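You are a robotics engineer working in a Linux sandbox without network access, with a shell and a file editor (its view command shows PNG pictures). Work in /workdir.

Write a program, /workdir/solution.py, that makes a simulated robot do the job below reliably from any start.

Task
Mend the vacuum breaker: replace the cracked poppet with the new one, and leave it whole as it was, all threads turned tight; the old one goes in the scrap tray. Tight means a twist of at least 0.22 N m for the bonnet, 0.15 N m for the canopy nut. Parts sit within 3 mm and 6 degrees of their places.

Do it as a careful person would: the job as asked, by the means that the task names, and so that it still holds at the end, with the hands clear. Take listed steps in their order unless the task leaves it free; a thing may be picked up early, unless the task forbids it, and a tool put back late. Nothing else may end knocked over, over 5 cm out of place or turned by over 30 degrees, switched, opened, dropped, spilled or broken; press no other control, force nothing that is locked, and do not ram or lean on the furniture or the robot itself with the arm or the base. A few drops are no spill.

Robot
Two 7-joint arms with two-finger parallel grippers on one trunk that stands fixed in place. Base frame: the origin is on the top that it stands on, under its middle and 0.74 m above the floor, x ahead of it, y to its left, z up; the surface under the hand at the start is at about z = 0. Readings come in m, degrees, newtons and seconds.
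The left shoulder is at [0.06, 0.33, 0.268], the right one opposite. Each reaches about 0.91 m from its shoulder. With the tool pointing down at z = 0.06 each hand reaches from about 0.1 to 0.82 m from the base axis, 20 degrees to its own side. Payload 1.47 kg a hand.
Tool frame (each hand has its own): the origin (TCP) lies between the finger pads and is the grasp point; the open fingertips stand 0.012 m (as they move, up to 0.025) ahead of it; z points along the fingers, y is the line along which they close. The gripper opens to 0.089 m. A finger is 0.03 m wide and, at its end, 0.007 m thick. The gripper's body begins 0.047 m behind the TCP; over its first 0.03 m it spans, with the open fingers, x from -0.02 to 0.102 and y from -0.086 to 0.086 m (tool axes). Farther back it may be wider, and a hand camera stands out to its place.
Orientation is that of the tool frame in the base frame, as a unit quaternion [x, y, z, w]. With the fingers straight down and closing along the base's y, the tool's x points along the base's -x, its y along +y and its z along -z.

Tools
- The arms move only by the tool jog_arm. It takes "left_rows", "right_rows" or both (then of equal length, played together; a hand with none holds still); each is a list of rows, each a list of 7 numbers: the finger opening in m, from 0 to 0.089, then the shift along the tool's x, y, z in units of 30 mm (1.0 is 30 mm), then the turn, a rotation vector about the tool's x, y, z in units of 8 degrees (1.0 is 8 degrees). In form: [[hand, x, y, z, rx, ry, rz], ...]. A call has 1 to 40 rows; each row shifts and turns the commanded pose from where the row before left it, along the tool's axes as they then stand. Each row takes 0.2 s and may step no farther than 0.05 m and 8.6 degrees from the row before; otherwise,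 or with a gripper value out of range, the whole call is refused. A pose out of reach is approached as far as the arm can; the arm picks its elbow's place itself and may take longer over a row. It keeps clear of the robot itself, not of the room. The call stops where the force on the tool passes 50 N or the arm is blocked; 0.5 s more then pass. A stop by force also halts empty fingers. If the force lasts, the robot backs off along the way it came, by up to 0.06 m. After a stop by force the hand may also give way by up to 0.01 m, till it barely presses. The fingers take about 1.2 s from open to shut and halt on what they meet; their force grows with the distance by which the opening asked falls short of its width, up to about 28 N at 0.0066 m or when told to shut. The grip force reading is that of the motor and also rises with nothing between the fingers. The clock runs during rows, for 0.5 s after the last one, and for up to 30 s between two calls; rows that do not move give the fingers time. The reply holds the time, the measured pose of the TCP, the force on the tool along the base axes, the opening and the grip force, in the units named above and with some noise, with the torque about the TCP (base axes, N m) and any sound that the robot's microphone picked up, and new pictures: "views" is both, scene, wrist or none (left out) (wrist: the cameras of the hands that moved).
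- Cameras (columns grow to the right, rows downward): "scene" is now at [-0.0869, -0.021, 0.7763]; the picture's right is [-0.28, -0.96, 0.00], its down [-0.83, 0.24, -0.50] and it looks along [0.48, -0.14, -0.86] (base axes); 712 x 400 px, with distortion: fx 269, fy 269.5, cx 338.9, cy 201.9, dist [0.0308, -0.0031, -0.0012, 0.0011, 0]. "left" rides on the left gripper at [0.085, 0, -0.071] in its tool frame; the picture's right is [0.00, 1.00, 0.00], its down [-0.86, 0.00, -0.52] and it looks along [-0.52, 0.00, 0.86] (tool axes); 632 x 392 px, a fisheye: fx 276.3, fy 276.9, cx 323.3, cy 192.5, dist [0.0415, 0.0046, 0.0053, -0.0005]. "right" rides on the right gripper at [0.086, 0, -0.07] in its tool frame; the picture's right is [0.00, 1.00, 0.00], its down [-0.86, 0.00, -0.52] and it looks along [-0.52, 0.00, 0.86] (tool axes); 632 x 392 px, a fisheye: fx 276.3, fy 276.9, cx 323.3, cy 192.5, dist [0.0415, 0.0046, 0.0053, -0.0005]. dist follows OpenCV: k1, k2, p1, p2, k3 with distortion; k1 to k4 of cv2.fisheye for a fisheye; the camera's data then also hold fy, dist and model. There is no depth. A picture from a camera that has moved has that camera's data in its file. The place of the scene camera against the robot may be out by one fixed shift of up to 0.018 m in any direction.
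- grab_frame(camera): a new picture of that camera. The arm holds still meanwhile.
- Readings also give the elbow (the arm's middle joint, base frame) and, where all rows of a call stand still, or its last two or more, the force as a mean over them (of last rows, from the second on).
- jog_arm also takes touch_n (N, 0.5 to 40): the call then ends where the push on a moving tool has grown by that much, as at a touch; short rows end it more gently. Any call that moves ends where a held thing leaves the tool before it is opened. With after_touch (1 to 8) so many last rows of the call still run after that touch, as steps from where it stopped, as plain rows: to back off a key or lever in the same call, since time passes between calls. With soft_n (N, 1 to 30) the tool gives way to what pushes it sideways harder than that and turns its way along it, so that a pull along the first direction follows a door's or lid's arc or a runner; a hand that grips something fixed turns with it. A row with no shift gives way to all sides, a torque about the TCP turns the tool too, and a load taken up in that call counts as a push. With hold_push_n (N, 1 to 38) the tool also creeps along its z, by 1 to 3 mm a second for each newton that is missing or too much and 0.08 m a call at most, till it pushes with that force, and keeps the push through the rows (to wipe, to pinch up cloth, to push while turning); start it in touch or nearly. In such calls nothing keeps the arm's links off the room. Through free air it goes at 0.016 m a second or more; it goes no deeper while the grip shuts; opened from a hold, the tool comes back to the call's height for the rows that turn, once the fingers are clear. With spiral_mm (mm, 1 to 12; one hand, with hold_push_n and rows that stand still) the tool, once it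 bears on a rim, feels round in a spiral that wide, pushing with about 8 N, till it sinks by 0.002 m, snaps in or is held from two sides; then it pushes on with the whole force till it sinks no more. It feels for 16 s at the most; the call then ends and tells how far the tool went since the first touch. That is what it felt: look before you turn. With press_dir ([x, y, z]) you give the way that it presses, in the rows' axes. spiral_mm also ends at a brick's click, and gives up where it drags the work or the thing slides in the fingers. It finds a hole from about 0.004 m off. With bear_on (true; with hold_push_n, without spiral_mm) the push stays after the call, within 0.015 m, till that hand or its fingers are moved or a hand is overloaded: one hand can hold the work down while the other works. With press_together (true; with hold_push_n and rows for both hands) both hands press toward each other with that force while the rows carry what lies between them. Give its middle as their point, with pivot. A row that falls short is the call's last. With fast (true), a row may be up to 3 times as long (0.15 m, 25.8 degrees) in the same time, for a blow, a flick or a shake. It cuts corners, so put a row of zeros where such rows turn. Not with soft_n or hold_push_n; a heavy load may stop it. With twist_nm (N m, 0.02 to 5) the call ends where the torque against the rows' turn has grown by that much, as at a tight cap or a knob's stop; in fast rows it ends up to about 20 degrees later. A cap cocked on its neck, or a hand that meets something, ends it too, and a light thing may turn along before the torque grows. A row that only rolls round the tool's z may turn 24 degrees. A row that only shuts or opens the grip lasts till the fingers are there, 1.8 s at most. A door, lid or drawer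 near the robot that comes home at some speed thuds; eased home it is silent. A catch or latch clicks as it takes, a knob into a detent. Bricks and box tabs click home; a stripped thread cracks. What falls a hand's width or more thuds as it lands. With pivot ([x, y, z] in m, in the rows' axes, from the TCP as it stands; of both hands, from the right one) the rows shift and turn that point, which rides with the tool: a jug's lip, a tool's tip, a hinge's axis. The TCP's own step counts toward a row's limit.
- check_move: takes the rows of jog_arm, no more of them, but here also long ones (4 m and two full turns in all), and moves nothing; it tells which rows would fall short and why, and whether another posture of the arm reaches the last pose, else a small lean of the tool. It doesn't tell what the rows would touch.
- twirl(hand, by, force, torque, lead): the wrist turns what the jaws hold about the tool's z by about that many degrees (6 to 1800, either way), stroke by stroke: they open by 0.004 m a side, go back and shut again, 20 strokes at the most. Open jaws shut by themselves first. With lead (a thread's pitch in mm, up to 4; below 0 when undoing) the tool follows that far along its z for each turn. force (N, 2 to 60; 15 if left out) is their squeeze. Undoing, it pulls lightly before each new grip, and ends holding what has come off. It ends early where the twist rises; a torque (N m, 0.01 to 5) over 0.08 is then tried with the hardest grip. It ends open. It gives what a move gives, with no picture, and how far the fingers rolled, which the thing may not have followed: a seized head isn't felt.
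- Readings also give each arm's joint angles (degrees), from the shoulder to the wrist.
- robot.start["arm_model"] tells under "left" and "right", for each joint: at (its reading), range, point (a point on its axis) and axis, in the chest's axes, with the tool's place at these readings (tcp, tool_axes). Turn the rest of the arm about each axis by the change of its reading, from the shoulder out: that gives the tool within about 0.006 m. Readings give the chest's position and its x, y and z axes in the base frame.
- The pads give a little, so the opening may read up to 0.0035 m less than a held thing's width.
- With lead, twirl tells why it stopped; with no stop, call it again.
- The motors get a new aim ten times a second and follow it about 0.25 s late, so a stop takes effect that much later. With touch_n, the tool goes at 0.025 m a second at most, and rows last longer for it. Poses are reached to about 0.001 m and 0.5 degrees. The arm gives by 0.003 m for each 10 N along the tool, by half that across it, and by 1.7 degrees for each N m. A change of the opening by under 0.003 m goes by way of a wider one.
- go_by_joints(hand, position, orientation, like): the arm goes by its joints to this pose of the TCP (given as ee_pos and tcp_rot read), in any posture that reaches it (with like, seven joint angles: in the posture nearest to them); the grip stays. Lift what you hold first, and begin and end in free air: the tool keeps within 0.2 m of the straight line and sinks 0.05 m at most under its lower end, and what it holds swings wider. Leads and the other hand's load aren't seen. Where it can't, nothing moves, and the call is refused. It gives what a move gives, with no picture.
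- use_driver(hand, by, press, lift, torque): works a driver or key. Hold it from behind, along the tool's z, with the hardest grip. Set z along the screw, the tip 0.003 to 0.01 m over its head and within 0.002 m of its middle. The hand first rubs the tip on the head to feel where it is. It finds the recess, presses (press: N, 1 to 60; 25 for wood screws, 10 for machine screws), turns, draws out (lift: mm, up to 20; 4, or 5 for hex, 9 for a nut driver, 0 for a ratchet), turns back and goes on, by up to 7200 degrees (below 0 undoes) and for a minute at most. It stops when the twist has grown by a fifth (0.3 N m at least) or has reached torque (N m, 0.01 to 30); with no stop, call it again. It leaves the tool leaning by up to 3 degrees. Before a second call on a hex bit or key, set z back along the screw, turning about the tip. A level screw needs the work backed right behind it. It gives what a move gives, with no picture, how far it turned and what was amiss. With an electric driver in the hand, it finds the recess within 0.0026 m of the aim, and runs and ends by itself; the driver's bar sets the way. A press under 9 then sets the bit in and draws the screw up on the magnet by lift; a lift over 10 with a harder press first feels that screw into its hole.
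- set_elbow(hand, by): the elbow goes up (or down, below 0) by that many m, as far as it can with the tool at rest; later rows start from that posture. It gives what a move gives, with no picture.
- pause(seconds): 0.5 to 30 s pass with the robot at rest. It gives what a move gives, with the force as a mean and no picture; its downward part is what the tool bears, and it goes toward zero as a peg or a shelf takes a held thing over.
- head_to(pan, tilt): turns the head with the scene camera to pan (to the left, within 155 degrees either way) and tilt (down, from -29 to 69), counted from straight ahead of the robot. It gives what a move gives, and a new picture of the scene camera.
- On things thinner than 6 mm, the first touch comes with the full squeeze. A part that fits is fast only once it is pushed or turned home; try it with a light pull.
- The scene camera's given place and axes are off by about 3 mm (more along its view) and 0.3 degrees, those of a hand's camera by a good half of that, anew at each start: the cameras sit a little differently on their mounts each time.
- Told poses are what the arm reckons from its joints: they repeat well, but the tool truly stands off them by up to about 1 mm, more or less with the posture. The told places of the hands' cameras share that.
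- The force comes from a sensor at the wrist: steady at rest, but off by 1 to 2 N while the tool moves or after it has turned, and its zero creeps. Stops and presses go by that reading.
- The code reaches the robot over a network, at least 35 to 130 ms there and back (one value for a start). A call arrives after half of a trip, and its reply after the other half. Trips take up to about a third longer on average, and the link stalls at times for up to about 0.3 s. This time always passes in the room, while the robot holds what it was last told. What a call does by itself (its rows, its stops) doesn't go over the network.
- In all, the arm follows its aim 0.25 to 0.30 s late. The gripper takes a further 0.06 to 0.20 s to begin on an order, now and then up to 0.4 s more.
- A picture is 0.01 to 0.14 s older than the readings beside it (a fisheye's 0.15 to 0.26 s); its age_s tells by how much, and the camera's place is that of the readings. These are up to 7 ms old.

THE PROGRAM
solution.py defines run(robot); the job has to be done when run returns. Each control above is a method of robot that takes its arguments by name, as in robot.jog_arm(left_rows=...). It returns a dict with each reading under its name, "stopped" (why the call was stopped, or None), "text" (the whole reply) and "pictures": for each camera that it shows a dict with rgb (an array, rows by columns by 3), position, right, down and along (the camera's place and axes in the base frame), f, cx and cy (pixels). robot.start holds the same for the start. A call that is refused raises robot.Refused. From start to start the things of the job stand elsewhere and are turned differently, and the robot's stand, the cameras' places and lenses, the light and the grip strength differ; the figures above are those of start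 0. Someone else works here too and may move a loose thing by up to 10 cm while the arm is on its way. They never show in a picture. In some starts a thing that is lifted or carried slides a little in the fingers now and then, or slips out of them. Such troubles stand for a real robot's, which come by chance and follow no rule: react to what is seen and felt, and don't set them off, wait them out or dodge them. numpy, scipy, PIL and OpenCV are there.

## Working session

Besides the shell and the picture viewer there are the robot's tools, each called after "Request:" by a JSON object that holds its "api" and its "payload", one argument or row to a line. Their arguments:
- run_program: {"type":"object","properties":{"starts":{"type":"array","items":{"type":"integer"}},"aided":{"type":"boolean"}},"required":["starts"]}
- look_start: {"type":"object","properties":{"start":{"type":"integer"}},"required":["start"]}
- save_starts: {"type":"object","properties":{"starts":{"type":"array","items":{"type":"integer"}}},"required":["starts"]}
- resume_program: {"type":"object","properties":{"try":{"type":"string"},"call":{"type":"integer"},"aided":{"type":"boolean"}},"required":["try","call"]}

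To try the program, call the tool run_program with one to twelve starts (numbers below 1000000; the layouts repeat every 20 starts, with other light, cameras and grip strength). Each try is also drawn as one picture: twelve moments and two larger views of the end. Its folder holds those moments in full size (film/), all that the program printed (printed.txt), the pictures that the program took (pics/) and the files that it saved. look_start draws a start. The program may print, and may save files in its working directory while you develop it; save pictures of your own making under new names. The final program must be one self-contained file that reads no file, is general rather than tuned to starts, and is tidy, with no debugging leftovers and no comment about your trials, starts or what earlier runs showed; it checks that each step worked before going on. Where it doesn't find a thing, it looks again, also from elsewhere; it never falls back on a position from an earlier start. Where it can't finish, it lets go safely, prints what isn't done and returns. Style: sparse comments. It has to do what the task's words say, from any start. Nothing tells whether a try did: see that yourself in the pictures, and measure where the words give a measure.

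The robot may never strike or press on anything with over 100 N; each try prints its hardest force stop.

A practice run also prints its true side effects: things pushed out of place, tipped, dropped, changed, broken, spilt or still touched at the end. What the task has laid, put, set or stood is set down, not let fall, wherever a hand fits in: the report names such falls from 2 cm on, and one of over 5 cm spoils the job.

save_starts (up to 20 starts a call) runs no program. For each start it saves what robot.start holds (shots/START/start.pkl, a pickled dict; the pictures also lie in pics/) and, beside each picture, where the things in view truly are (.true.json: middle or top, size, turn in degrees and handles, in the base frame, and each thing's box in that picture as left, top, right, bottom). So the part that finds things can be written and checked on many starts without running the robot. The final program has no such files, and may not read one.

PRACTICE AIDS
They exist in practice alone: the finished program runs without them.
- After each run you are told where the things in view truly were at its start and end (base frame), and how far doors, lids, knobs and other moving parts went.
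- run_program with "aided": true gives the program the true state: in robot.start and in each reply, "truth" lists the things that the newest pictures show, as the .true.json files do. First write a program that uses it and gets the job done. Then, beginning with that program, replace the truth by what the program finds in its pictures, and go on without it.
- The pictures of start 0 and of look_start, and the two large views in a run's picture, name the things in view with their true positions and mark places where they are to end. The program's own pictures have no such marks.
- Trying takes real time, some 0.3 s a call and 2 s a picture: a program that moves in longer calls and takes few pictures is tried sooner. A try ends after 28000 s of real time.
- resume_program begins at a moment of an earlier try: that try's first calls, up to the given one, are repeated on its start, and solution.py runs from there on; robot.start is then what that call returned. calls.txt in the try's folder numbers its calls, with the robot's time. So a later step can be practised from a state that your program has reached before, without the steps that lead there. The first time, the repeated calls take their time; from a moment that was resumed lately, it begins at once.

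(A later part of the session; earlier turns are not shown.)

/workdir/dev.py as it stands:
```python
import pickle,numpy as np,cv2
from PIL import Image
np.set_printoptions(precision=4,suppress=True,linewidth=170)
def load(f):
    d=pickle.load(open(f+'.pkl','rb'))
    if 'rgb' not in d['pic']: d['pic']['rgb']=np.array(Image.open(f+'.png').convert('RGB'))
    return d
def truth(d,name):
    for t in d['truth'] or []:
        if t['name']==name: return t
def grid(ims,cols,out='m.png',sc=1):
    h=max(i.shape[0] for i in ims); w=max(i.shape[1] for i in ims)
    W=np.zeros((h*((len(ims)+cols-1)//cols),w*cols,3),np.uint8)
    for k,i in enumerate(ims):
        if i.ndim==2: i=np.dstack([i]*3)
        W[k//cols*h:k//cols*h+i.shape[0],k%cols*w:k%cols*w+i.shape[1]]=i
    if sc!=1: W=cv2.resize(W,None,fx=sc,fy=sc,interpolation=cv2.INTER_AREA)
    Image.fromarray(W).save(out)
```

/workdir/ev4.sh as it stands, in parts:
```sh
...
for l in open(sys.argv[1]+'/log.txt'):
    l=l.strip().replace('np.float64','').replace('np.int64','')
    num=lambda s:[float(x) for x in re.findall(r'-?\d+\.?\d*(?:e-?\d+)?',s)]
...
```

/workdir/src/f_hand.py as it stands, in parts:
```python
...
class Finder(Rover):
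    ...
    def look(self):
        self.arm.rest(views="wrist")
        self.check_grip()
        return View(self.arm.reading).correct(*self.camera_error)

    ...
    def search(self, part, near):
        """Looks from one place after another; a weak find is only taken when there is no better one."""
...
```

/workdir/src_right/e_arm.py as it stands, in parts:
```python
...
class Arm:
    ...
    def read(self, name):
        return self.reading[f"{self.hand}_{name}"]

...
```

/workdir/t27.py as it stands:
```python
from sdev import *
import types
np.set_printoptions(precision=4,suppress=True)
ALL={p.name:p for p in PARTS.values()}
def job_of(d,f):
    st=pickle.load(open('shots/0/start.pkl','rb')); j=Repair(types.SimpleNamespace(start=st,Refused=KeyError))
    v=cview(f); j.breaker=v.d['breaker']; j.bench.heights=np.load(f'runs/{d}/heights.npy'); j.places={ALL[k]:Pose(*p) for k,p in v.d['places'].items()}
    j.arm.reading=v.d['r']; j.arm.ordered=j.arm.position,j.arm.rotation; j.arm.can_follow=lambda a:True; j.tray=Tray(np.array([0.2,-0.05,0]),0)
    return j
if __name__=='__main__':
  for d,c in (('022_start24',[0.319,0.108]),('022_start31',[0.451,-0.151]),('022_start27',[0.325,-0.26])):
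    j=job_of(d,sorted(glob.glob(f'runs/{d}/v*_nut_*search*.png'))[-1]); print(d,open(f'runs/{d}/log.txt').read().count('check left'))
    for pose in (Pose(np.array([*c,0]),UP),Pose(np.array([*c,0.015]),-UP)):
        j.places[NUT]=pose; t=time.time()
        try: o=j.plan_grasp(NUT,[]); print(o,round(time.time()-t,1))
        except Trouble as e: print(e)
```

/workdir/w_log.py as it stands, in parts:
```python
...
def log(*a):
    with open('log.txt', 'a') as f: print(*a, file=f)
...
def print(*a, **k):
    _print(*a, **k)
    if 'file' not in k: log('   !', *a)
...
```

```bash
cd /workdir && ./ev4.sh runs/035_start{0,1,2,3,4,5,6,7,8,21} | cut -c1-900
```

```text
== runs/035_start0
== runs/035_start1
F0/0:.64 
DROP[0.301,0.062,0.008]0 !canopy nut is not in fingers. F0/0:.61 C0/0:.68 g0(6) v v 
DROP[0.157,-0.178,0.034]0 !bonnet is not in fingers. F0/0:.57 C0/0:.57 g0(0) v 
DROP[0.251,-0.038,0.019]108 !cracked poppet is not in fingers. F108/108:.53 C108/108:.46 g0(13)rim v F108/108:.49 C108/108:.53 g15(5) !cracked poppet is not in fingers. F0/0:.48 C0/0:.56 g0(0) !cracked poppet is not in fingers. F0/0:.51 C0/0:.57 g0(0) v g0(0) v g0(0) 
DROP[0.469,-0.275,0.028]90 !bonnet is not in fingers. F90/90:.48 top:.15 g15(10) F90/90:.47 F90/90:.40 F90/90:.51 top:.15 F90/90:.39 F125/90:.15~266mm F0/90:.05~496mm g-45(11) F90/90:.46 F90/90:.42 F90/90:.51 top:.15 F90/90:.50 F125/90:.15~268mm g-30(15) F90/90:.45 F90/90:.40 F90/90:.50 top:.16 F90/90:.46 F125/90:.17~269mm RESET g30(15) F90/90:.46 F90/90:.41 F90/90:.51 top:.16 F90/90:.47 F125/90:.15~180mm g-30(20) F90/90:.46 F90/90:.40 F90/90:.50 top:.16 F90/90:.53 F125/90:.16~269mm g30(17) !arm fell short. v F0/0:.55 C0/0:.55 g0(0) v g0(0) v g0(1) v v !The vacuum breaker is mended. 
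== runs/035_start2
F0/0:.55 v 
DROP[0.39,-0.085,0.144]54 !canopy is not in fingers. top:.44 g0(4) v F0/0:.59 C0/0:.69 RESET g0(1) v v v g0(0) v g0(0) g0(0) v g0(0) v g0(2) 
DROP[0.483,-0.028,0.008]0 !canopy nut is not in fingers. F0/0:.44 top:.05 C0/0:.61 g0(25) v !The vacuum breaker is mended. 
== runs/035_start3
== runs/035_start4
F0/0:.53 
DROP[0.521,-0.035,0.015]90 !canopy nut is not in fingers. F90/90:.31~3mm C90/90:.38 F90/90:.33~82mm C90/90:.18~73mm F90/90:.46 top:.05 C90/90:.38 F180/90:.10~185mm F180/90:.13~188mm F90/90:.13~190mm F90/90:.31 C90/90:.43 g0(20) F90/90:.20~134mm top:.07 F90/90:.30~80mm C90/90:.18~73mm F90/90:.18 top:.04 C90/90:.40 F180/90:.25~185mm F90/90:.23~190mm !is * part.height / 2 
== runs/035_start5
F0/0:.65 
DROP[0.313,0.014,0.008]0 !canopy nut is not in fingers. F0/0:.66 C0/0:.67 g0(5) v 
DROP[0.403,-0.206,0.019]180 !canopy is not in fingers. F14/180:.34~8mm top:.07 F8/180:.31~12mm F6/180:.36~14mm top:.06 F17/180:.34~9mm F1/180:.36~11mm RESET g0(8) F18/180:.34~10mm F4/180:.33~16mm F3/180:.35~11mm top:.06 F2/180:.36~15mm F1/180:.36~11mm RESET g0(29) unseen F20/180:.36~10mm F0/180:.26~11mm F0/180:.33~10mm top:.07 F9/180:.33~9mm F1/180:.37~12mm RESET g-30(29) unseen F2/180:.35~13mm F3/180:.33~14mm F1/180:.35~9mm top:.06 F3/180:.36~15mm F2/180:.35~10mm !canopy was not found. F4/180:.34~15mm F7/180:.36~14mm top:.07 F14/180:.35~13mm F2/180:.34~9mm RESET RESET g0(8) F7/180:.32~9mm F0/180:.25~18mm F2/180:.34~8mm top:.07 F3/180:.36~14mm F1/180:.36~11mm RESET g0(29) unseen F1/180:.34~13mm F0/180:.28~13mm F2/180:.35~10mm top:.07 F3/180:.35~14mm F1/180:.35~10mm RESET g-30(28) g0(15) unseen F4/180:.34~11mm F2/180:.31~8mm F3/180:.35~11mm top:.06 F1/180:.35~15mm F3/180:.36~11mm !canopy 
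== runs/035_start6
F0/0:.59 
DROP[0.308,-0.088,0.008]180 !canopy nut is not in fingers. F180/180:.51 top:.08 g15(41) g30(44) unseen g15(50) g30(53) g-45(57) g15(59) g30(60) g15(65) !canopy nut could not be picked up. g15(42) g30(44) unseen !canopy nut is not in fingers. F180/180:.40 F180/180:.15~330mm F180/180:.17~420mm top:.05 F90/180:.17~385mm F90/180:.12~328mm F180/180:.51 g-45(22) v F90/90:.20 C90/90:.41 g-15(8) unseen F90/90:.41 C90/90:.38 F180/90:.15~284mm F180/90:.17~338mm top:.04 F180/90:.24~285mm F90/90:.18~337mm !is * part.height / 2 
== runs/035_start7
F0/0:.69 v 
DROP[0.339,-0.171,0.019]180 !canopy is not in fingers. F11/180:.36~13mm top:.09 C1/180:.37~17mm F6/180:.40~15mm C17/180:.23~8mm F5/180:.38~16mm top:.06 C0/180:.21~11mm F10/180:.38~14mm top:.05 C3/180:.35~15mm F3/180:.41~14mm C48/180:.21~25mm F2/180:.35~13mm C3/180:.35~16mm F3/180:.40~17mm C48/180:.21~26mm RESET g0(1) F0/180:.31~4mm top:.06 C28/180:.27~19mm F5/180:.39~16mm C17/180:.23~8mm F8/180:.36~18mm top:.06 C0/180:.21~3mm F9/180:.38~13mm top:.05 C3/180:.35~15mm F3/180:.41~14mm C25/180:.23~23mm F1/180:.35~11mm C0/180:.21~9mm F3/180:.40~16mm C16/180:.24~8mm RESET g-45(15) unseen F10/180:.38~12mm C14/180:.22~8mm F9/180:.36~18mm top:.07 C48/180:.21~25mm F6/180:.39~13mm top:.06 C12/180:.22~7mm F3/180:.41~15mm C30/180:.22~25mm F2/180:.35~12mm C1/180:.36~17mm F3/180:.40~16mm C42/180:.20~23mm RESET g0(7) F0/180:.31~5mm top:.06 C14/180:.23~7mm F5/180:.39~15mm C48/180:.21~25mm F9/180:.36~18mm 
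== runs/035_start8
F0/0:.65 v v v 
DROP[0.309,-0.138,0.032]11 !cracked poppet is not in fingers. F0/11:.36~5mm C0/11:.34~4mm F0/11:.33~5mm C0/11:.34~4mm F11/11:.46 top:.11 C0/11:.31~4mm F0/11:.32~4mm top:.09 C0/11:.35~4mm F17/11:.34~5mm C0/11:.31~5mm F0/11:.31~4mm C0/11:.29~4mm F11/11:.46 C10/11:.38 RESET g-10(7) v F0/0:.52 C0/0:.60 RESET g0(0) v g0(4) 
DROP[0.157,-0.303,0.015]108 !new poppet is not in fingers. F108/108:.63 g-45(29) unseen RESET g30(33) unseen F108/108:.42 !hand cannot get at new poppet. F108/108:.42 F0/108:.44~192mm top:.09 C0/108:.16~192mm F108/108:.42 top:.10 C0/108:.17~192mm F108/108:.44 F108/108:.17~142mm F0/108:.18~311mm C27/108:.10~303mm !new poppet was not found. F0/108:.16~315mm F108/108:.45 !hand cannot get at new poppet. F108/108:.46 F0/108:.41~192mm top:.09 C0/108:.17~192mm F108/108:.43 top:.09 C0/108:.16~192mm F108/108:.44 F108/108:.17~140mm F0/108:.17~296mm RESET !Stopped: hand cannot get at new poppet. Not done: fit new po 
== runs/035_start21
F0/0:.66 v 
DROP[0.331,-0.165,0.019]0 !canopy is not in fingers. F0/0:.72 C0/0:.69 g0(0) !canopy is not in fingers. F0/0:.70 C0/0:.69 g0(0) v v v g0(0) v g0(0) v g0(0) v g0(2) 
DROP[0.429,0.016,0.008]180 !canopy nut is not in fingers. F180/180:.60 top:.07 C180/180:.64 g15(22) v F180/180:.58 C180/180:.59 RESET g-45(15) v F90/90:.42 C90/90:.49 g0(6) !canopy nut is not in fingers. F90/90:.42 C90/90:.49 g0(6) v F0/0:.67 C0/0:.69 g0(0) v !The vacuum breaker is mended. Traceback (most recent call last):
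  File "<stdin>", line 6, in <module>
ValueError: substring not found
Traceback (most recent call last):
  File "<stdin>", line 6, in <module>
ValueError: substring not found
```

```bash
cd /workdir && cat t37.py; cat t43.py
```

```text
from sdev import *
import sys
# crops of the last close views of a part: t37.py out  dir:part ...
ims=[]
for a in sys.argv[2:]:
    d,p=a.split(':')[:2]; lim=int(a.split(':')[2]) if a.count(':')>1 else 9999; part=PARTS[p]
    fs=[f for f in glob.glob(f'runs/{d}/v*_{p}_*.png') if int(re.search(r'/v(\d+)',f)[1])<=lim]
    fs=sorted(fs,key=lambda f:int(re.search(r'/v(\d+)',f)[1]))[-40:]
    best=[]
    tr=[t for f in fs for t in (pickle.load(open(f[:-4]+'.pkl','rb'))['truth'] or []) if t['name']==part.name][-1]; c=np.array(tr['centre'])
    for f in fs:
        D=pickle.load(open(f[:-4]+'.pkl','rb')); t=[t for t in D['truth'] or [] if t['name']==part.name]
        o=np.array(D['pic']['position']); ray=c-o; r=np.linalg.norm(ray); cs=ray@np.array(D['pic']['along'])/r
        if t and np.allclose(t[0]['centre'],c,atol=0.003): best.append((r/max(cs,0.01)**3,f))
    for _,f in sorted(best)[:1]:
        v=cview(f); im,_=crop(v,c,0.12,320); cv2.putText(im,a,(3,12),0,0.4,(255,255,0)); ims.append(im)
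while len(ims)%4: ims.append(ims[0]*0)
from PIL import Image
Image.fromarray(np.vstack([np.hstack(ims[i:i+4]) for i in range(0,len(ims),4)])).save(sys.argv[1])
from t39 import *
for d,k,n in (('033_start3','bon',533),('033_start7','bon',677),('033_start8','bon',466),('033_start10','bon',423),('033_start11','can',247),('033_start1','old',144),('031_start5','new',-1),('031_start12','new',-1)):
    part=PARTS[k]; T={}
    for f in fs('runs/'+d,''):
        for t in pickle.load(open(f[:-4]+'.pkl','rb'))['truth'] or []: T[t['name']]=t
    t=T[part.name]; c=np.array(t['centre']); tr=T['scrap tray']
    names=[f for f in fs('runs/'+d,k+'_*search') if num(f)>n][-60:]
    pos=[np.array(pickle.load(open(f[:-4]+'.pkl','rb'))['r']['left_ee_pos']) for f in names]; p0=min(pos,key=lambda p:apart(p,c))
    names=[f for f,p in zip(names,pos) if apart(p,p0)<0.005][:3]; vs=[cview(f) for f in names]
    j=job_of(d,names[-1]); j.tray=Tray(np.array(tr['centre'])*FLAT,tr['yaw']); j.handled.add(part); j.places.pop(part,0)
    f=best_of(j.bench_fits(part,vs,0.25)); print(d,c,t['tilt'],'from',p0.round(2),'score %.2f'%f.score,(middle(part,f.pose)-c).round(3),round(lean(f.pose.axis)),'heading',round(bearing(f.pose.axis)-bearing(c-j.arm.shoulder)))
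    j.places[part]=f.pose; tried=[]
    try:
        for i in range(3):
            o=j.plan_grasp(part,tried); print('    ',round(o.aim.roll),round(o.aim.pitch),round(o.cost),o.by_rim,'bend',round(j.arm.wrist(o.aim)[1]))
    except Trouble as e: print('   ',e)
```

```bash
cd /workdir && sed -i "s/out+='\\\\nDROP'+l\[l.index('\['):\]/out+='\\\\nDROP'+l[max(l.find('['),9):]/" ev4.sh && ./ev4.sh runs/035_start{0,3} | cut -c1-1100; echo; grep -n "seize\|plan_grasp\|# sight" runs/035_start6/log.txt | sed 's/q7.*F \[/F [/; s/np.float64//g' | cut -c1-230 | sed -n 1,36p
```

```text
== runs/035_start0
F0/0:.68 
DROP[0.327,-0.251,0.008]0 !canopy nut is not in fingers. F0/0:.65 C0/0:.69 g0(6) v 
DROP[0.42,-0.174,0.142]0 !canopy is not in fingers. top:.61 v v 
DROPcrackedpoppetNoneNone !cracked poppet is not in fingers. F0/0:.56 C0/0:.61 g0(0) v g0(0) v g0(1) g0(1) v g0(0) 
DROP[0.428,-0.195,0.144]54 !canopy is not in fingers. top:.40 F0/54:.20~125mm top:.40 g0(4) v F0/0:.60 C0/0:.69 g0(0) v g0(2) 
DROP[-0.306,-0.547,-0.726]48 !canopy nut is not in fingers. F90/0:.12~747mm top:.04 F90/0:.09~747mm F90/0:.11~747mm top:.07 F90/0:.14~747mm F90/0:.21~782mm C90/0:.12~795mm F90/0:.12~747mm !canopy nut was not found. F90/0:.12~747mm F90/0:.11~747mm F90/0:.16~747mm top:.04 F90/0:.12~747mm top:.04 F180/0:.06~740mm F90/0:.16~783mm !canopy nut was not found. F90/0:.14~783mm F180/0:.08~740mm F90/0:.17~747mm top:.05 F90/0:.10~747mm top:.07 F0/0:.10~788mm !canopy nut was not found. F0/0:.07~788mm F180/0:.07~740mm F90/0:.16~747mm top:.04 F180/0:.11~740mm top:.06 F180/0:.05~740mm F90/0:.13~783mm !Stopped: canopy nut was not found. Not done: fit canopy nut; 
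== runs/035_start3
F0/0:.74 v v v 
DROPcrackedpoppetNoneNone !cracked poppet is not in fingers. F81/80:.42 top:.09 C99/80:.21~9mm F108/80:.17~12mm F108/80:.29~12mm top:.12 C108/80:.20~12mm F108/80:.21~12mm C83/80:.36 F108/80:.16~68mm F84/80:.37 C84/80:.35 F93/80:.32~5mm C96/80:.21~10mm RESET g0(17)rim v F108/108:.51 C108/108:.53 g15(5) RESET v F0/0:.54 C0/0:.61 g0(0) v g0(0) v !new poppet does not sit home. v g0(0) 
DROP[0.193,-0.052,0.031]80 !bonnet is not in fingers. F81/80:.36 C79/80:.36 F80/80:.33 C79/80:.34 F90/80:.32~4mm top:.14 C80/80:.36 F90/80:.27~13mm C80/80:.37 F90/80:.41~4mm C80/80:.36 F90/80:.44~4mm C80/80:.36 F90/80:.31~19mm C80/80:.38 RESET g0(11) F90/80:.35~4mm C80/80:.35 F79/80:.33 C80/80:.38 F90/80:.35~4mm top:.14 C80/80:.39 F90/80:.28~4mm C80/80:.39 F90/80:.41~4mm C80/80:.37 F90/80:.44~4mm C80/80:.38 F125/80:.23~17mm C80/80:.37 RESET g0(11) F90/80:.34~4mm C80/80:.36 F80/80:.34 C80/80:.37 F90/80:.32~4mm top:.14 C80/80:.39 F90/80:.28~5mm C80/80:.38 F90/80:.41~4mm C80/80:.38 F90/80:.42~4mm C81/80:.37 F125/80:.21~20mm C80/80:.36 RESET g0(15)rim v F90/90:.39 C90/90:.52 g0(5) v F0/0:.60 F0/0:.52 C0/0:.58 RESET g0(1) v g0(0) v g0(2) 
DROP[0.263,-0.092,0.008]180 !canopy nut is not in fingers. F180/180:.60 C180/180:.59 g-45(22) !canopy nut is not in fingers. F0/0:.69 C0/0:.70 g0(1) v v !The vacuum breaker is mended. 

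113:   # plan_grasp (array([ 0.3065, -0.0877,  0.0297]), -120, 15, 0.049, (41.3), False) cpu 0.3
114:112 213.0 nut pick.seize.set_grip.rest [0.3073, -0.0878, 0.1212] F [-0.31, -0.53, 1.27] Tz -0.05 o 0.0497   
115:113 215.6 nut pick.seize.travel.travel [0.2847, -0.0882, 0.1103] F [-0.8, -0.5, 1.5] Tz -0.05 o 0.0497   
116:114 216.4 nut pick.seize.sight.bench_view.look.rest [0.2849, -0.0882, 0.1106] F [-0.7, -0.36, 1.14] Tz -0.04 o 0.0497   
117:   # sight canopy nut mid [ 0.306  -0.0881  0.0075] lean 180 err [-2.  -0.1 -0.5] tilt 180 (0.45 c0.72 e0.51 [ 0.306 -0.088  0.015] l180) cpu 0.3
118:115 217.5 nut pick.seize.move [0.2836, -0.0877, 0.1119] F [-0.6, -0.3, 1.0] Tz -0.06 o 0.0497   
119:116 220.9 nut pick.seize.move [0.2997, -0.0885, 0.0545] F [1.0, -0.2, 1.1] Tz 0.0 o 0.0501  tray:[0.238, -0.019, 0.014],-76,0 STOP stopped in row 14 (left hand): the force on the tool changed by as much as was asked; the comma
120:117 221.7 nut pick.seize.sight.bench_view.look.rest [0.2995, -0.0885, 0.0545] F [0.74, -0.24, 0.84] Tz -0.01 o 0.0501   
121:   # sight canopy nut mid [ 0.3059 -0.0883  0.0075] lean 180 err [-2.1 -0.3 -0.5] tilt 180 (0.56 c0.85 e0.55 [ 0.306 -0.088  0.015] l180) cpu 0.2
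122:118 223.1 nut pick.seize.move [0.2821, -0.088, 0.1089] F [0.2, -0.2, 0.0] Tz 0.01 o 0.0497   
131:   # plan_grasp (array([ 0.3036, -0.0896,  0.0309]), -90, 30, 0.049, (43.7), False) cpu 0.4
132:128 227.7 nut pick.seize.travel.travel [0.2637, -0.1129, 0.1097] F [-0.1, 0.1, -0.4] Tz 0.0 o 0.0497   
133:129 228.5 nut pick.seize.sight.bench_view.look.rest [0.2637, -0.1128, 0.1097] F [0.12, 0.03, -0.58] Tz 0.01 o 0.0497   
134:   # sight canopy nut mid [ 0.3064 -0.0884  0.0075] lean 180 err [-1.6 -0.4 -0.5] tilt 180 (0.43 c0.64 e0.54 [ 0.306 -0.088  0.015] l180) cpu 0.3
135:130 229.6 nut pick.seize.move [0.2636, -0.1125, 0.1108] F [0.4, 0.1, -0.9] Tz 0.02 o 0.0497   
136:131 233.8 nut pick.seize.move [0.2988, -0.0934, 0.043] F [-0.1, 0.5, 1.6] Tz 0.01 o 0.0501  tray:[0.237, -0.017, 0.014],-75,0 STOP stopped in row 18 (left hand): the force on the tool changed by as much as was asked; the comma
137:132 234.6 nut pick.seize.sight.bench_view.look.rest [0.2987, -0.0934, 0.043] F [0.02, 0.63, 1.14] Tz -0.03 o 0.0501   
138:   # sight canopy nut NONE truth ([0.308, -0.088, 0.008], 180) (0.22 c0.31 e0.48 [ 0.307 -0.088  0.015] l180) cpu 0.2
139:133 236.2 nut pick.seize.move [0.2638, -0.1118, 0.1097] F [0.0, 0.4, -0.4] Tz -0.02 o 0.0497  tray:[0.237, -0.016, 0.014],-75,0  
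150:   # plan_grasp (array([ 0.3052, -0.0884,  0.0297]), -120, 15, 0.049, (50.2), False) cpu 0.4
151:145 241.0 nut pick.seize.travel.travel [0.2828, -0.0878, 0.1097] F [-0.4, -0.1, 0.9] Tz 0.0 o 0.0497   
152:146 241.8 nut pick.seize.sight.bench_view.look.rest [0.2829, -0.0877, 0.1098] F [-0.35, -0.26, 0.84] Tz 0.01 o 0.0497   
153:   # sight canopy nut mid [ 0.3063 -0.0876  0.0075] lean 180 err [-1.7  0.4 -0.5] tilt 180 (0.47 c0.74 e0.53 [ 0.306 -0.088  0.015] l180) cpu 0.3
154:147 242.9 nut pick.seize.move [0.2829, -0.0877, 0.1105] F [-0.4, -0.1, 1.2] Tz 0.0 o 0.0497   
155:148 246.3 nut pick.seize.move [0.2991, -0.0877, 0.0539] F [0.7, 0.2, 1.1] Tz -0.02 o 0.0501  tray:[0.236, -0.016, 0.014],-75,0 STOP stopped in row 14 (left hand): the force on the tool changed by as much as was asked; the comm
156:149 247.1 nut pick.seize.sight.bench_view.look.rest [0.2989, -0.0876, 0.054] F [0.64, -0.18, 1.25] Tz -0.01 o 0.0497   
157:   # sight canopy nut mid [ 0.3063 -0.0881  0.0075] lean 180 err [-1.7 -0.1 -0.5] tilt 180 (0.56 c0.85 e0.56 [ 0.306 -0.088  0.015] l180) cpu 0.3
158:150 248.7 nut pick.seize.move [0.2831, -0.0867, 0.1094] F [0.0, -0.2, -0.5] Tz 0.0 o 0.0497   
169:   # plan_grasp (array([ 0.304 , -0.0894,  0.0309]), -90, 30, 0.049, (52.8), False) cpu 0.4
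170:162 253.5 nut pick.seize.travel.travel [0.2636, -0.1123, 0.1099] F [0.5, -0.1, -0.8] Tz 0.03 o 0.0497   
171:163 254.3 nut pick.seize.sight.bench_view.look.rest [0.2637, -0.1122, 0.11] F [0.38, 0.01, -0.74] Tz 0.02 o 0.0497   
172:   # sight canopy nut mid [ 0.3066 -0.0879  0.0075] lean 180 err [-1.4  0.1 -0.5] tilt 180 (0.42 c0.65 e0.53 [ 0.307 -0.088  0.015] l180) cpu 0.3
173:164 255.4 nut pick.seize.move [0.265, -0.1115, 0.1111] F [0.6, 0.1, -0.7] Tz 0.02 o 0.0497   
174:165 259.6 nut pick.seize.move [0.2993, -0.092, 0.0429] F [0.2, 0.5, 1.2] Tz -0.01 o 0.0501  tray:[0.236, -0.016, 0.014],-74,0 STOP stopped in row 18 (left hand): the force on the tool changed by as much as was asked; the comma
175:166 260.4 nut pick.seize.sight.bench_view.look.rest [0.2992, -0.0921, 0.043] F [0.31, 0.41, 0.89] Tz -0.01 o 0.0501   
176:   # sight canopy nut mid [ 0.3071 -0.0885  0.0075] lean 180 err [-0.9 -0.5 -0.5] tilt 180 (0.25 c0.36 e0.50 [ 0.307 -0.088  0.015] l180) cpu 0.2
```

```bash
cd /workdir && python3 t37.py m.png 035_start6:nut:150 035_start4:nut:200 035_start1:bon:500 035_start7:can:200 035_start5:can:200 035_start8:new:400 035_start3:nut:700 035_start3:bon:500
```

```text
(no output)
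```

View /workdir/m.png

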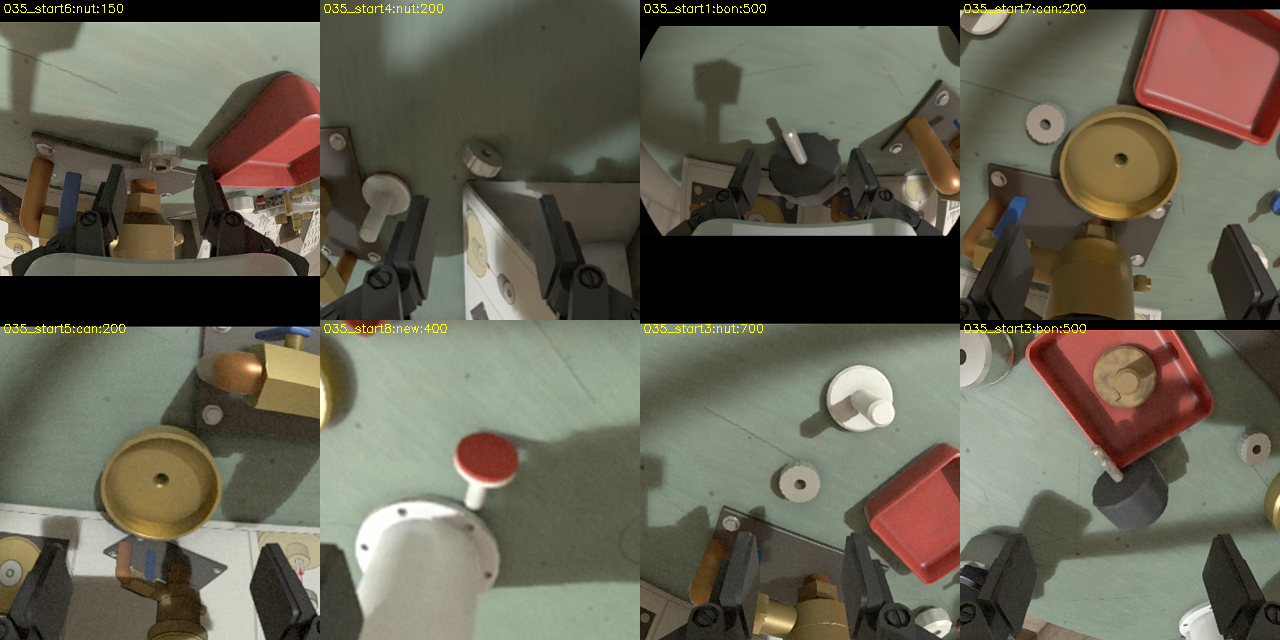

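```bash
cd /workdir && cat > t44.py <<'P'
import glob,re,os,collections
tot=collections.Counter(); n=0
for d in sorted(glob.glob('runs/*')):
    f=d+'/log.txt'
    if not os.path.exists(f): continue
    L=open(f).read().split('\n'); forced=False; ev=[]
    for i,l in enumerate(L):
        if '! DROPPED' in l: forced=True
        m=re.search(r'! Trying again: the (.*) is not in the fingers',l)
        if m:
            if forced: forced=False; continue
            prev=[x for x in L[max(0,i-4):i] if re.match(r'\d+ \d',x)][-1].split()[3]
            nxt=[x for x in L[i:i+60] if '# bench_fits' in x and m[1] in x]
            t=re.search(r'mid \[([^]]*)\] lean (\d+)(?: err \[([^]]*)\] tilt (\d+))?',nxt[0]) if nxt else None
            ev.append((m[1],prev.replace('pick.','P.').replace('.travel','').replace('.look.rest',''),t and (t[4] or '?'+t[2])))
    if ev: print(d[5:],ev, 'END' if any('is mended' in l for l in L) else '')
P
python3 t44.py | sed "s/'//g; s/canopy nut/nut/g; s/cracked poppet/old/g; s/new poppet/new/g" | cut -c1-200
```

```text
013_start0 [(new, insert.rest, None)] 
014_start16 [(canopy, P.seize.move, None)] END
014_start18 [(new, insert.rest, None)] 
014_start9 [(bonnet, P.seize.move, None)] END
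019_start12 [(new, work_a.upset.search.lookouts, None)] 
020_start14 [(canopy, P.seize.move, None)] END
020_start18 [(nut, take_off.move, None)] END
020_start23 [(nut, park.rest, None)] END
021_start24 [(new, P.park.rest, None)] 
021_start30 [(bonnet, P.seize.seize.move, None)] 
023_start9 [(nut, work_a.upset.park.set_down.lower.rest, 0)] 
027_start34 [(nut, park, 180), (nut, P.seize.move, 180), (nut, P.seize.move, 0)] END
027_start39 [(bonnet, park.rest, 90)] END
030_start9 [(nut, work_c.carry.rest, 0), (nut, work_c.P.seize.move, 180), (nut, work_c.P.park.set_down.lower.rest, 180)] 
031_start0 [(bonnet, work_c.P.seize.move, 90), (bonnet, work_c.carry.rest, 126)] 
031_start4 [(nut, work_c.carry.rest, 180), (nut, work_c.carry.P.seize.move, 0), (nut, work_c.P.seize.move, 180)] 
032_start21 [(nut, park.rest, 90)] 
032_start24 [(canopy, P.seize.move, 0)] END
032_start30 [(bonnet, insert.rest, 90)] END
032_start39 [(canopy, P.seize.move, 0), (canopy, P.seize.move, 0), (canopy, P.seize.move, 0)] END
033_start2 [(bonnet, P.seize.move, 0)] 
033_start3 [(nut, P.seize.move, 180), (nut, P.park.rest, 180), (canopy, P.seize.move, 0)] 
033_start7 [(bonnet, P.park.rest, 126)] 
035_start1 [(old, P.park.rest, 0), (old, scrap.rest, 0)] END
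035_start21 [(canopy, park.rest, 0), (nut, P.seize.move, 90)] END
035_start3 [(nut, P.park.rest, 0)] END
035_start6 [(nut, P.park.rest, 180)] 
```

```bash
cd /workdir && for s in 1 4 3; do echo == $s; grep -n "plan_grasp\|seize.*STOP\|seize.set_grip" runs/035_start$s/log.txt | sed 's/q7.*F \[/F [/; s/np.float64//g; s/stopped in //; s/(left hand): the force on the tool changed.*//; s/array//; s/cpu.*//; s/pick.seize.//' | cut -c1-190 | awk -v s=$s '{a[NR]=$0} END{for(i=1;i<=NR;i++) if (a[i] ~ /STOP/) {for(j=i;j>0;j--) if (a[j] ~ /plan_grasp/) {print a[j]; break}; print a[i]}}'; done; grep -n "fell short" -B4 runs/035_start1/log.txt | cut -c1-250
```

```text
== 1
== 4
== 3
265:   # plan_grasp (([ 0.266 , -0.0018,  0.0605]), -9, 0, 0.031, (16.8), True) 
271:268 572.0 old move [0.2673, -0.0008, 0.0623] F [-0.4, -0.2, 0.8] Tz -0.01 o 0.0304  old:[0.289, 0.009, 0.031],-68,80 STOP row 11 
847-   # placing_aim (array([ 0.2  , -0.155,  0.   ]), -58, None) cpu 0.0
848-   # placing_aim (array([0.135, 0.145, 0.   ]), -58, (151, -58)) cpu 0.0
849-819 1841.8 bon pick.park.travel.travel [0.4316, -0.2864, 0.1271] q7 [61, 72, 3, 21, -10, 87, -93] E [0.201, 0.0711, 0.3089] F [-0.1, -0.1, -0.2] Tz 0.0 o 0.0554  bon:[0.424, -0.29, 0.12],-3,67  
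850-820 1842.8 bon pick.park.travel.travel [0.4301, -0.2848, 0.1271] q7 [58, 73, 6, 19, -6, 88, -96] E [0.212, 0.076, 0.3049] F [-0.1, -0.4, 0.2] Tz 0.0 o 0.0554  bon:[0.422, -0.289, 0.121],3,60  
851:   ! Trying again: the arm fell short.
```

```bash
cd /workdir && cat t39.py sdev.py | head -90
```

```text
from t27 import *
import sys,random
from multiprocessing import Pool
num=lambda f:int(re.search(r'/v(\d+)_',f)[1])
def fs(d,pat): return sorted(glob.glob(f'{d}/v*{pat}.png'),key=num)
def groups():
    G=[]
    for d in sorted(glob.glob('runs/02[589]_*')+glob.glob('runs/03[0-3]_*')):
        if not os.path.exists(d+'/heights.npy'): continue
        T={}; cur=[]; seen={}
        for f in fs(d,'')+[None]:
            D=f and pickle.load(open(f[:-4]+'.pkl','rb')); kind=f and re.sub(r'.*/v\d+_','',f)
            if cur and (f is None or kind!=cur[0][1] or apart(np.array(D['r']['left_ee_pos']),cur[0][2])>0.005):
                k=cur[0][1][:3]; t=T.get(PARTS[k].name); close='examine' in cur[0][1]
                if len(cur)>1 and t:
                    near=apart(np.array(t['centre']),cur[0][2])<(0.03 if close else 0.2)
                    key=(k,close,tuple(t['centre']) if near else tuple(cur[0][2].round(1)))
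                    if key not in seen: seen[key]=1; G.append((d,[c[0] for c in cur[:3]],k,close,near,t,T['scrap tray']))
                cur=[]
            if f is None: break
            for t in D['truth'] or []: T[t['name']]=t
            if kind.endswith(('search.png','examine.png')): cur.append((f,kind,np.array(D['r']['left_ee_pos'])))
    return G
def work(g):
    d,names,k,close,near,t,tr=g; part=PARTS[k]; cv2.setNumThreads(1)
    j=job_of(d[5:],names[-1]); j.tray=Tray(np.array(tr['centre'])*FLAT,tr['yaw']); j.handled.add(part); j.places.pop(part,0)
    vs=[cview(f) for f in names]; t0=time.time()
    old=[view(f[:-4],vs[0].d['shift']).correct(np.zeros(3),vs[0].d['offset']) for f in fs(d,'circle_breaker')+fs(d,'_survey')]
    j.views=old
    finds=j.bench_fits(part,vs,0.03 if close else 0.25,close); dt=time.time()-t0
    vs=[v.without(j.breaker_points()) for v in vs]; H=j.heights(part); taken=(H>TRAY_TOP+0.001)&~j.bench.patch(j.breaker)
    j.places.update({p:j.on_axis(p.seat) for p in (CANOPY,NUT)}); old=[v.without(j.breaker_points()) for v in old]
    rows=[]
    for f in finds:
        if f.score<=0: continue
        ov=taken[j.bench.index(surface(part,f.pose)[::7])].mean(); raw=f.score/(1-0.9*ov)
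        if raw<0.12: continue
        rows.append((raw,ov,judge(part,old,f.pose).score if ov>0 or raw>0.2 else 0,np.linalg.norm(middle(part,f.pose)-t['centre'])*1e3,abs(lean(f.pose.axis)-t['tilt']),*middle(part,f.pose),lean(f.pose.axis)))
    return g,np.array(rows).reshape(-1,9),dt
if __name__=='__main__':
    G=groups(); random.seed(0); print(len(G),Counter((g[2],g[3],g[4]) for g in G) if 0 else '')
    import collections; print(collections.Counter((g[2],g[3],bool(g[4])) for g in G))
    G=[g for g in G if g[0][5:8] in ('032','033') or random.random()<(0.35 if g[4] else 0.25)]; print(len(G))
    pickle.dump(G,open('groups.pkl','wb'))
from dev import *
import glob,time
for _f in sorted(glob.glob('/workdir/src/*.py')): exec(compile(open(_f).read(),_f,'exec'))
def view(f,shift=None):
    d=load(f); r=dict(d['r'],pictures={'left':d['pic']}); v=View(r); v.d=d; v.name=f; v.fisheye=True
    if shift is None: shift=d.get('shift',np.zeros(3))
    v.p=np.array(r['left_ee_pos']); return v.correct(shift,0)
PARTS={'nut':NUT,'can':CANOPY,'bon':BONNET,'old':OLD,'new':NEW}
def tpose(v,part):
    t=truth(v.d,part.name)
    if t is None or t['tilt']>8: return None
    return Pose(np.array(t['centre'])-part.height/2*UP,UP)
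def crop(v,pt,half,size,im=None,gamma=0.7):
    uv=v.project(pt); r=int(half/np.linalg.norm(pt-v.origin)*v.focal[0]); k=size/(2*r)
    M=np.array([[k,0,size/2-k*uv[0]],[0,k,size/2-k*uv[1]]])
    if im is None: im=(255*(v.rgb/255)**gamma).astype(np.uint8)
    return cv2.warpAffine(im,M,(size,size),flags=cv2.INTER_CUBIC),(lambda p: v.project(p)@M[:,:2].T+M[:,2])
import os,re
CAL=pickle.load(open('/workdir/cal.pkl','rb')) if os.path.exists('/workdir/cal.pkl') else {}
def cview(f):
    f=f[:-4] if f.endswith('.png') else f; d=os.path.dirname(f)
    if d not in CAL:
        v=view(f); v.origin=v.origin+v.d.get('offset',0)*v.fisheye; return v
    a,sh=CAL[d]; v=view(f,sh)
    if v.fisheye: v.origin=v.origin+(a.round(2)-[0,0.003,0]-a)
    return v
```

```bash
cd /workdir && show(){ sed 's/q7.*F \[/F [/; s/np.float64//g; s/stopped in //; s/(left hand): the force on the tool changed.*//; s/array//; s/cpu.*//; s/pick.seize.//; s/Tz [-0-9.]* //' | cut -c1-200; }; n=$(grep -n "DROPPED bonnet" runs/035_start1/log.txt | tail -1 | cut -d: -f1); tail -n +$n runs/035_start1/log.txt | grep "plan_grasp\|seize\.\(move\|set_grip\)\|# sight" | show | head -22; echo; grep "plan_grasp\|seize\.\(move\|set_grip\)\|# sight" runs/035_start4/log.txt | show | head -9; echo; n=$(grep -n "DROPPED bonnet" runs/035_start3/log.txt | tail -1 | cut -d: -f1); tail -n +$n runs/035_start3/log.txt | grep "plan_grasp\|seize\.\(move\|set_grip\)\|# sight" | show | head -18
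```

```text
   # plan_grasp (([ 0.4718, -0.2646,  0.0389]), -108, 15, 0.075, (10.3), False) 
461 803.4 bon set_grip.rest [0.4099, -0.0542, 0.2186] F [-0.33, 0.21, -0.75] o 0.0749   
   # sight bonnet mid [ 0.4649 -0.2677  0.0275] lean 90 err [ 0.9  0.3 -0.5] tilt 90 (0.38 c0.63 e0.49 [ 0.495 -0.251  0.027] l90) 
464 808.7 bon move [0.4534, -0.2699, 0.1099] F [-0.2, 0.5, -1.0] o 0.0749   
465 812.2 bon move [0.472, -0.2644, 0.0371] F [-0.1, -0.1, -0.2] o 0.0749   
   # sight bonnet mid [ 0.4654 -0.2673  0.0275] lean 90 err [ 1.4  0.7 -0.5] tilt 90 (0.38 c0.55 e0.54 [ 0.495 -0.251  0.027] l90) 
467 815.1 bon set_grip.rest [0.4717, -0.2645, 0.038] F [-0.03, -0.04, 0.09] o 0.0585  bon:[0.465, -0.269, 0.028],-59,90  
468 816.5 bon set_grip.rest [0.4717, -0.2645, 0.0379] F [0.06, -0.09, -0.06] o 0.0753  bon:[0.465, -0.269, 0.027],-60,90  
469 818.6 bon move [0.4548, -0.2701, 0.109] F [-0.2, -0.3, -0.2] o 0.0753   
   # plan_grasp (([ 0.4667, -0.267 ,  0.0358]), 70, -45, 0.075, (10.6), False) 
526 1007.5 bon set_grip.rest [0.42, 0.1248, 0.2189] F [-0.09, -0.57, 0.48] o 0.0749   
   # sight bonnet mid [ 0.4643 -0.2691  0.0275] lean 90 err [-0.7 -0.1  0.5] tilt 90 (0.41 c0.83 e0.42 [ 0.494 -0.252  0.027] l90) 
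529 1017.3 bon move [0.3962, -0.2838, 0.1073] F [0.0, -0.7, 1.3] o 0.0749   
530 1022.1 bon move [0.4655, -0.2657, 0.0368] F [0.0, 0.4, 0.2] o 0.0749   
   # sight bonnet mid [ 0.4649 -0.2694  0.0275] lean 90 err [-0.1 -0.4  0.5] tilt 90 (0.41 c0.84 e0.41 [ 0.494 -0.252  0.027] l90) 
532 1024.9 bon set_grip.rest [0.4652, -0.266, 0.0363] F [-0.12, 0.16, 0.25] o 0.0589  bon:[0.465, -0.269, 0.028],-60,90  
533 1026.1 bon set_grip.rest [0.4652, -0.2659, 0.0362] F [-0.02, 0.04, 0.22] o 0.0749  bon:[0.465, -0.269, 0.027],-60,90  
534 1027.7 bon move [0.397, -0.2838, 0.1067] F [-0.3, 0.2, 0.2] o 0.0749   
   # plan_grasp (([ 0.4688, -0.2662,  0.0377]), 70, -30, 0.075, (15.1), False) 
591 1206.7 bon set_grip.rest [0.4201, 0.1249, 0.2199] F [-0.16, -0.12, -0.53] o 0.0749   
   # sight bonnet mid [ 0.4646 -0.2692  0.0275] lean 90 err [-0.4 -0.2  0.5] tilt 90 (0.39 c0.86 e0.39 [ 0.493 -0.252  0.027] l90) 
594 1213.7 bon move [0.4271, -0.2765, 0.1109] F [-0.3, 0.0, -0.1] o 0.0749   

   # plan_grasp (([ 0.5234, -0.0236,  0.0294]), 129, 0, 0.049, (20.3), False) 
196 404.4 nut set_grip.rest [0.521, -0.0363, 0.1208] F [-0.87, -0.02, 1.0] o 0.0486   
   # sight canopy nut mid [ 0.5217 -0.0357  0.0147] lean 90 err [-0.3 -0.7 -0.3] tilt 90 (0.46 c0.72 e0.53 [ 0.518 -0.042  0.015] l90) 
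199 413.0 nut move [0.5222, -0.0237, 0.1112] F [-0.3, -0.2, 0.4] o 0.0486   
200 417.0 nut move [0.5223, -0.0243, 0.0292] F [0.4, 0.0, 0.1] o 0.0486   
   # sight canopy nut mid [ 0.5219 -0.0357  0.0147] lean 90 err [-0.1 -0.7 -0.3] tilt 90 (0.35 c0.49 e0.55 [ 0.519 -0.042  0.015] l90) 
202 419.7 nut set_grip.rest [0.5222, -0.0243, 0.0296] F [0.51, 0.11, 0.04] o 0.0152  nut:[0.522, -0.039, 0.015],-90,90  
203 421.1 nut set_grip.rest [0.5222, -0.0243, 0.0295] F [0.48, 0.11, -0.09] o 0.0498  nut:[0.522, -0.045, 0.015],-89,90  
204 422.7 nut move [0.5219, -0.024, 0.1095] F [-0.1, -0.1, -0.3] o 0.0498   

   # plan_grasp (([ 0.1895, -0.0615,  0.0403]), 109, 0, 0.075, (11.0), False) 
571 1202.1 bon set_grip.rest [0.3698, -0.0739, 0.3294] F [0.37, -0.49, 0.38] o 0.0748   
   # sight bonnet mid [ 0.1926 -0.0528  0.0302] lean 80 err [-0.4 -0.8 -0.8] tilt 80 (0.44 c0.70 e0.52 [ 0.179 -0.084  0.024] l80) 
574 1207.1 bon move [0.1885, -0.0614, 0.1112] F [0.7, -0.4, 0.5] o 0.0748   
575 1210.7 bon move [0.1887, -0.0622, 0.0407] F [-0.3, 0.2, -0.3] o 0.0748   
   # sight bonnet mid [ 0.1929 -0.0532  0.0302] lean 80 err [-0.1 -1.2 -0.8] tilt 80 (0.44 c0.67 e0.54 [ 0.18  -0.084  0.024] l80) 
577 1213.5 bon set_grip.rest [0.1887, -0.0623, 0.041] F [-0.13, 0.2, -0.02] o 0.06  bon:[0.192, -0.051, 0.031],-171,80 old:[0.255, -0.013, 0.033],-163,0  
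578 1214.7 bon set_grip.rest [0.1887, -0.0623, 0.041] F [-0.17, 0.23, -0.14] o 0.0748   
579 1216.0 bon move [0.1885, -0.0617, 0.1106] F [-0.2, 0.2, 0.0] o 0.0748   
   # plan_grasp (([ 0.1884, -0.0609,  0.0405]), -71, 0, 0.075, (11.3), False) 
712 1567.8 bon set_grip.rest [0.3709, -0.0731, 0.3306] F [-0.16, 0.55, -0.98] o 0.0748   
   # sight bonnet mid [ 0.1929 -0.0521  0.0304] lean 80 err [ 0.9 -1.1 -0.6] tilt 80 (0.57 c0.76 e0.62 [ 0.179 -0.083  0.025] l80) 
715 1576.4 bon move [0.1891, -0.0619, 0.1116] F [-0.7, 0.5, -1.1] o 0.0748   
716 1580.0 bon move [0.1889, -0.0623, 0.0411] F [0.0, -0.2, -0.1] o 0.0748   
   # sight bonnet mid [ 0.1922 -0.0522  0.0304] lean 80 err [ 0.2 -1.2 -0.6] tilt 80 (0.53 c0.80 e0.56 [ 0.18  -0.083  0.025] l80) 
718 1582.9 bon set_grip.rest [0.1886, -0.062, 0.0412] F [0.24, 0.0, 0.06] o 0.06   
719 1584.0 bon set_grip.rest [0.1886, -0.062, 0.0411] F [0.14, 0.12, -0.12] o 0.0748   
720 1585.4 bon move [0.189, -0.0615, 0.1114] F [0.5, 0.1, 0.1] o 0.0748   
```

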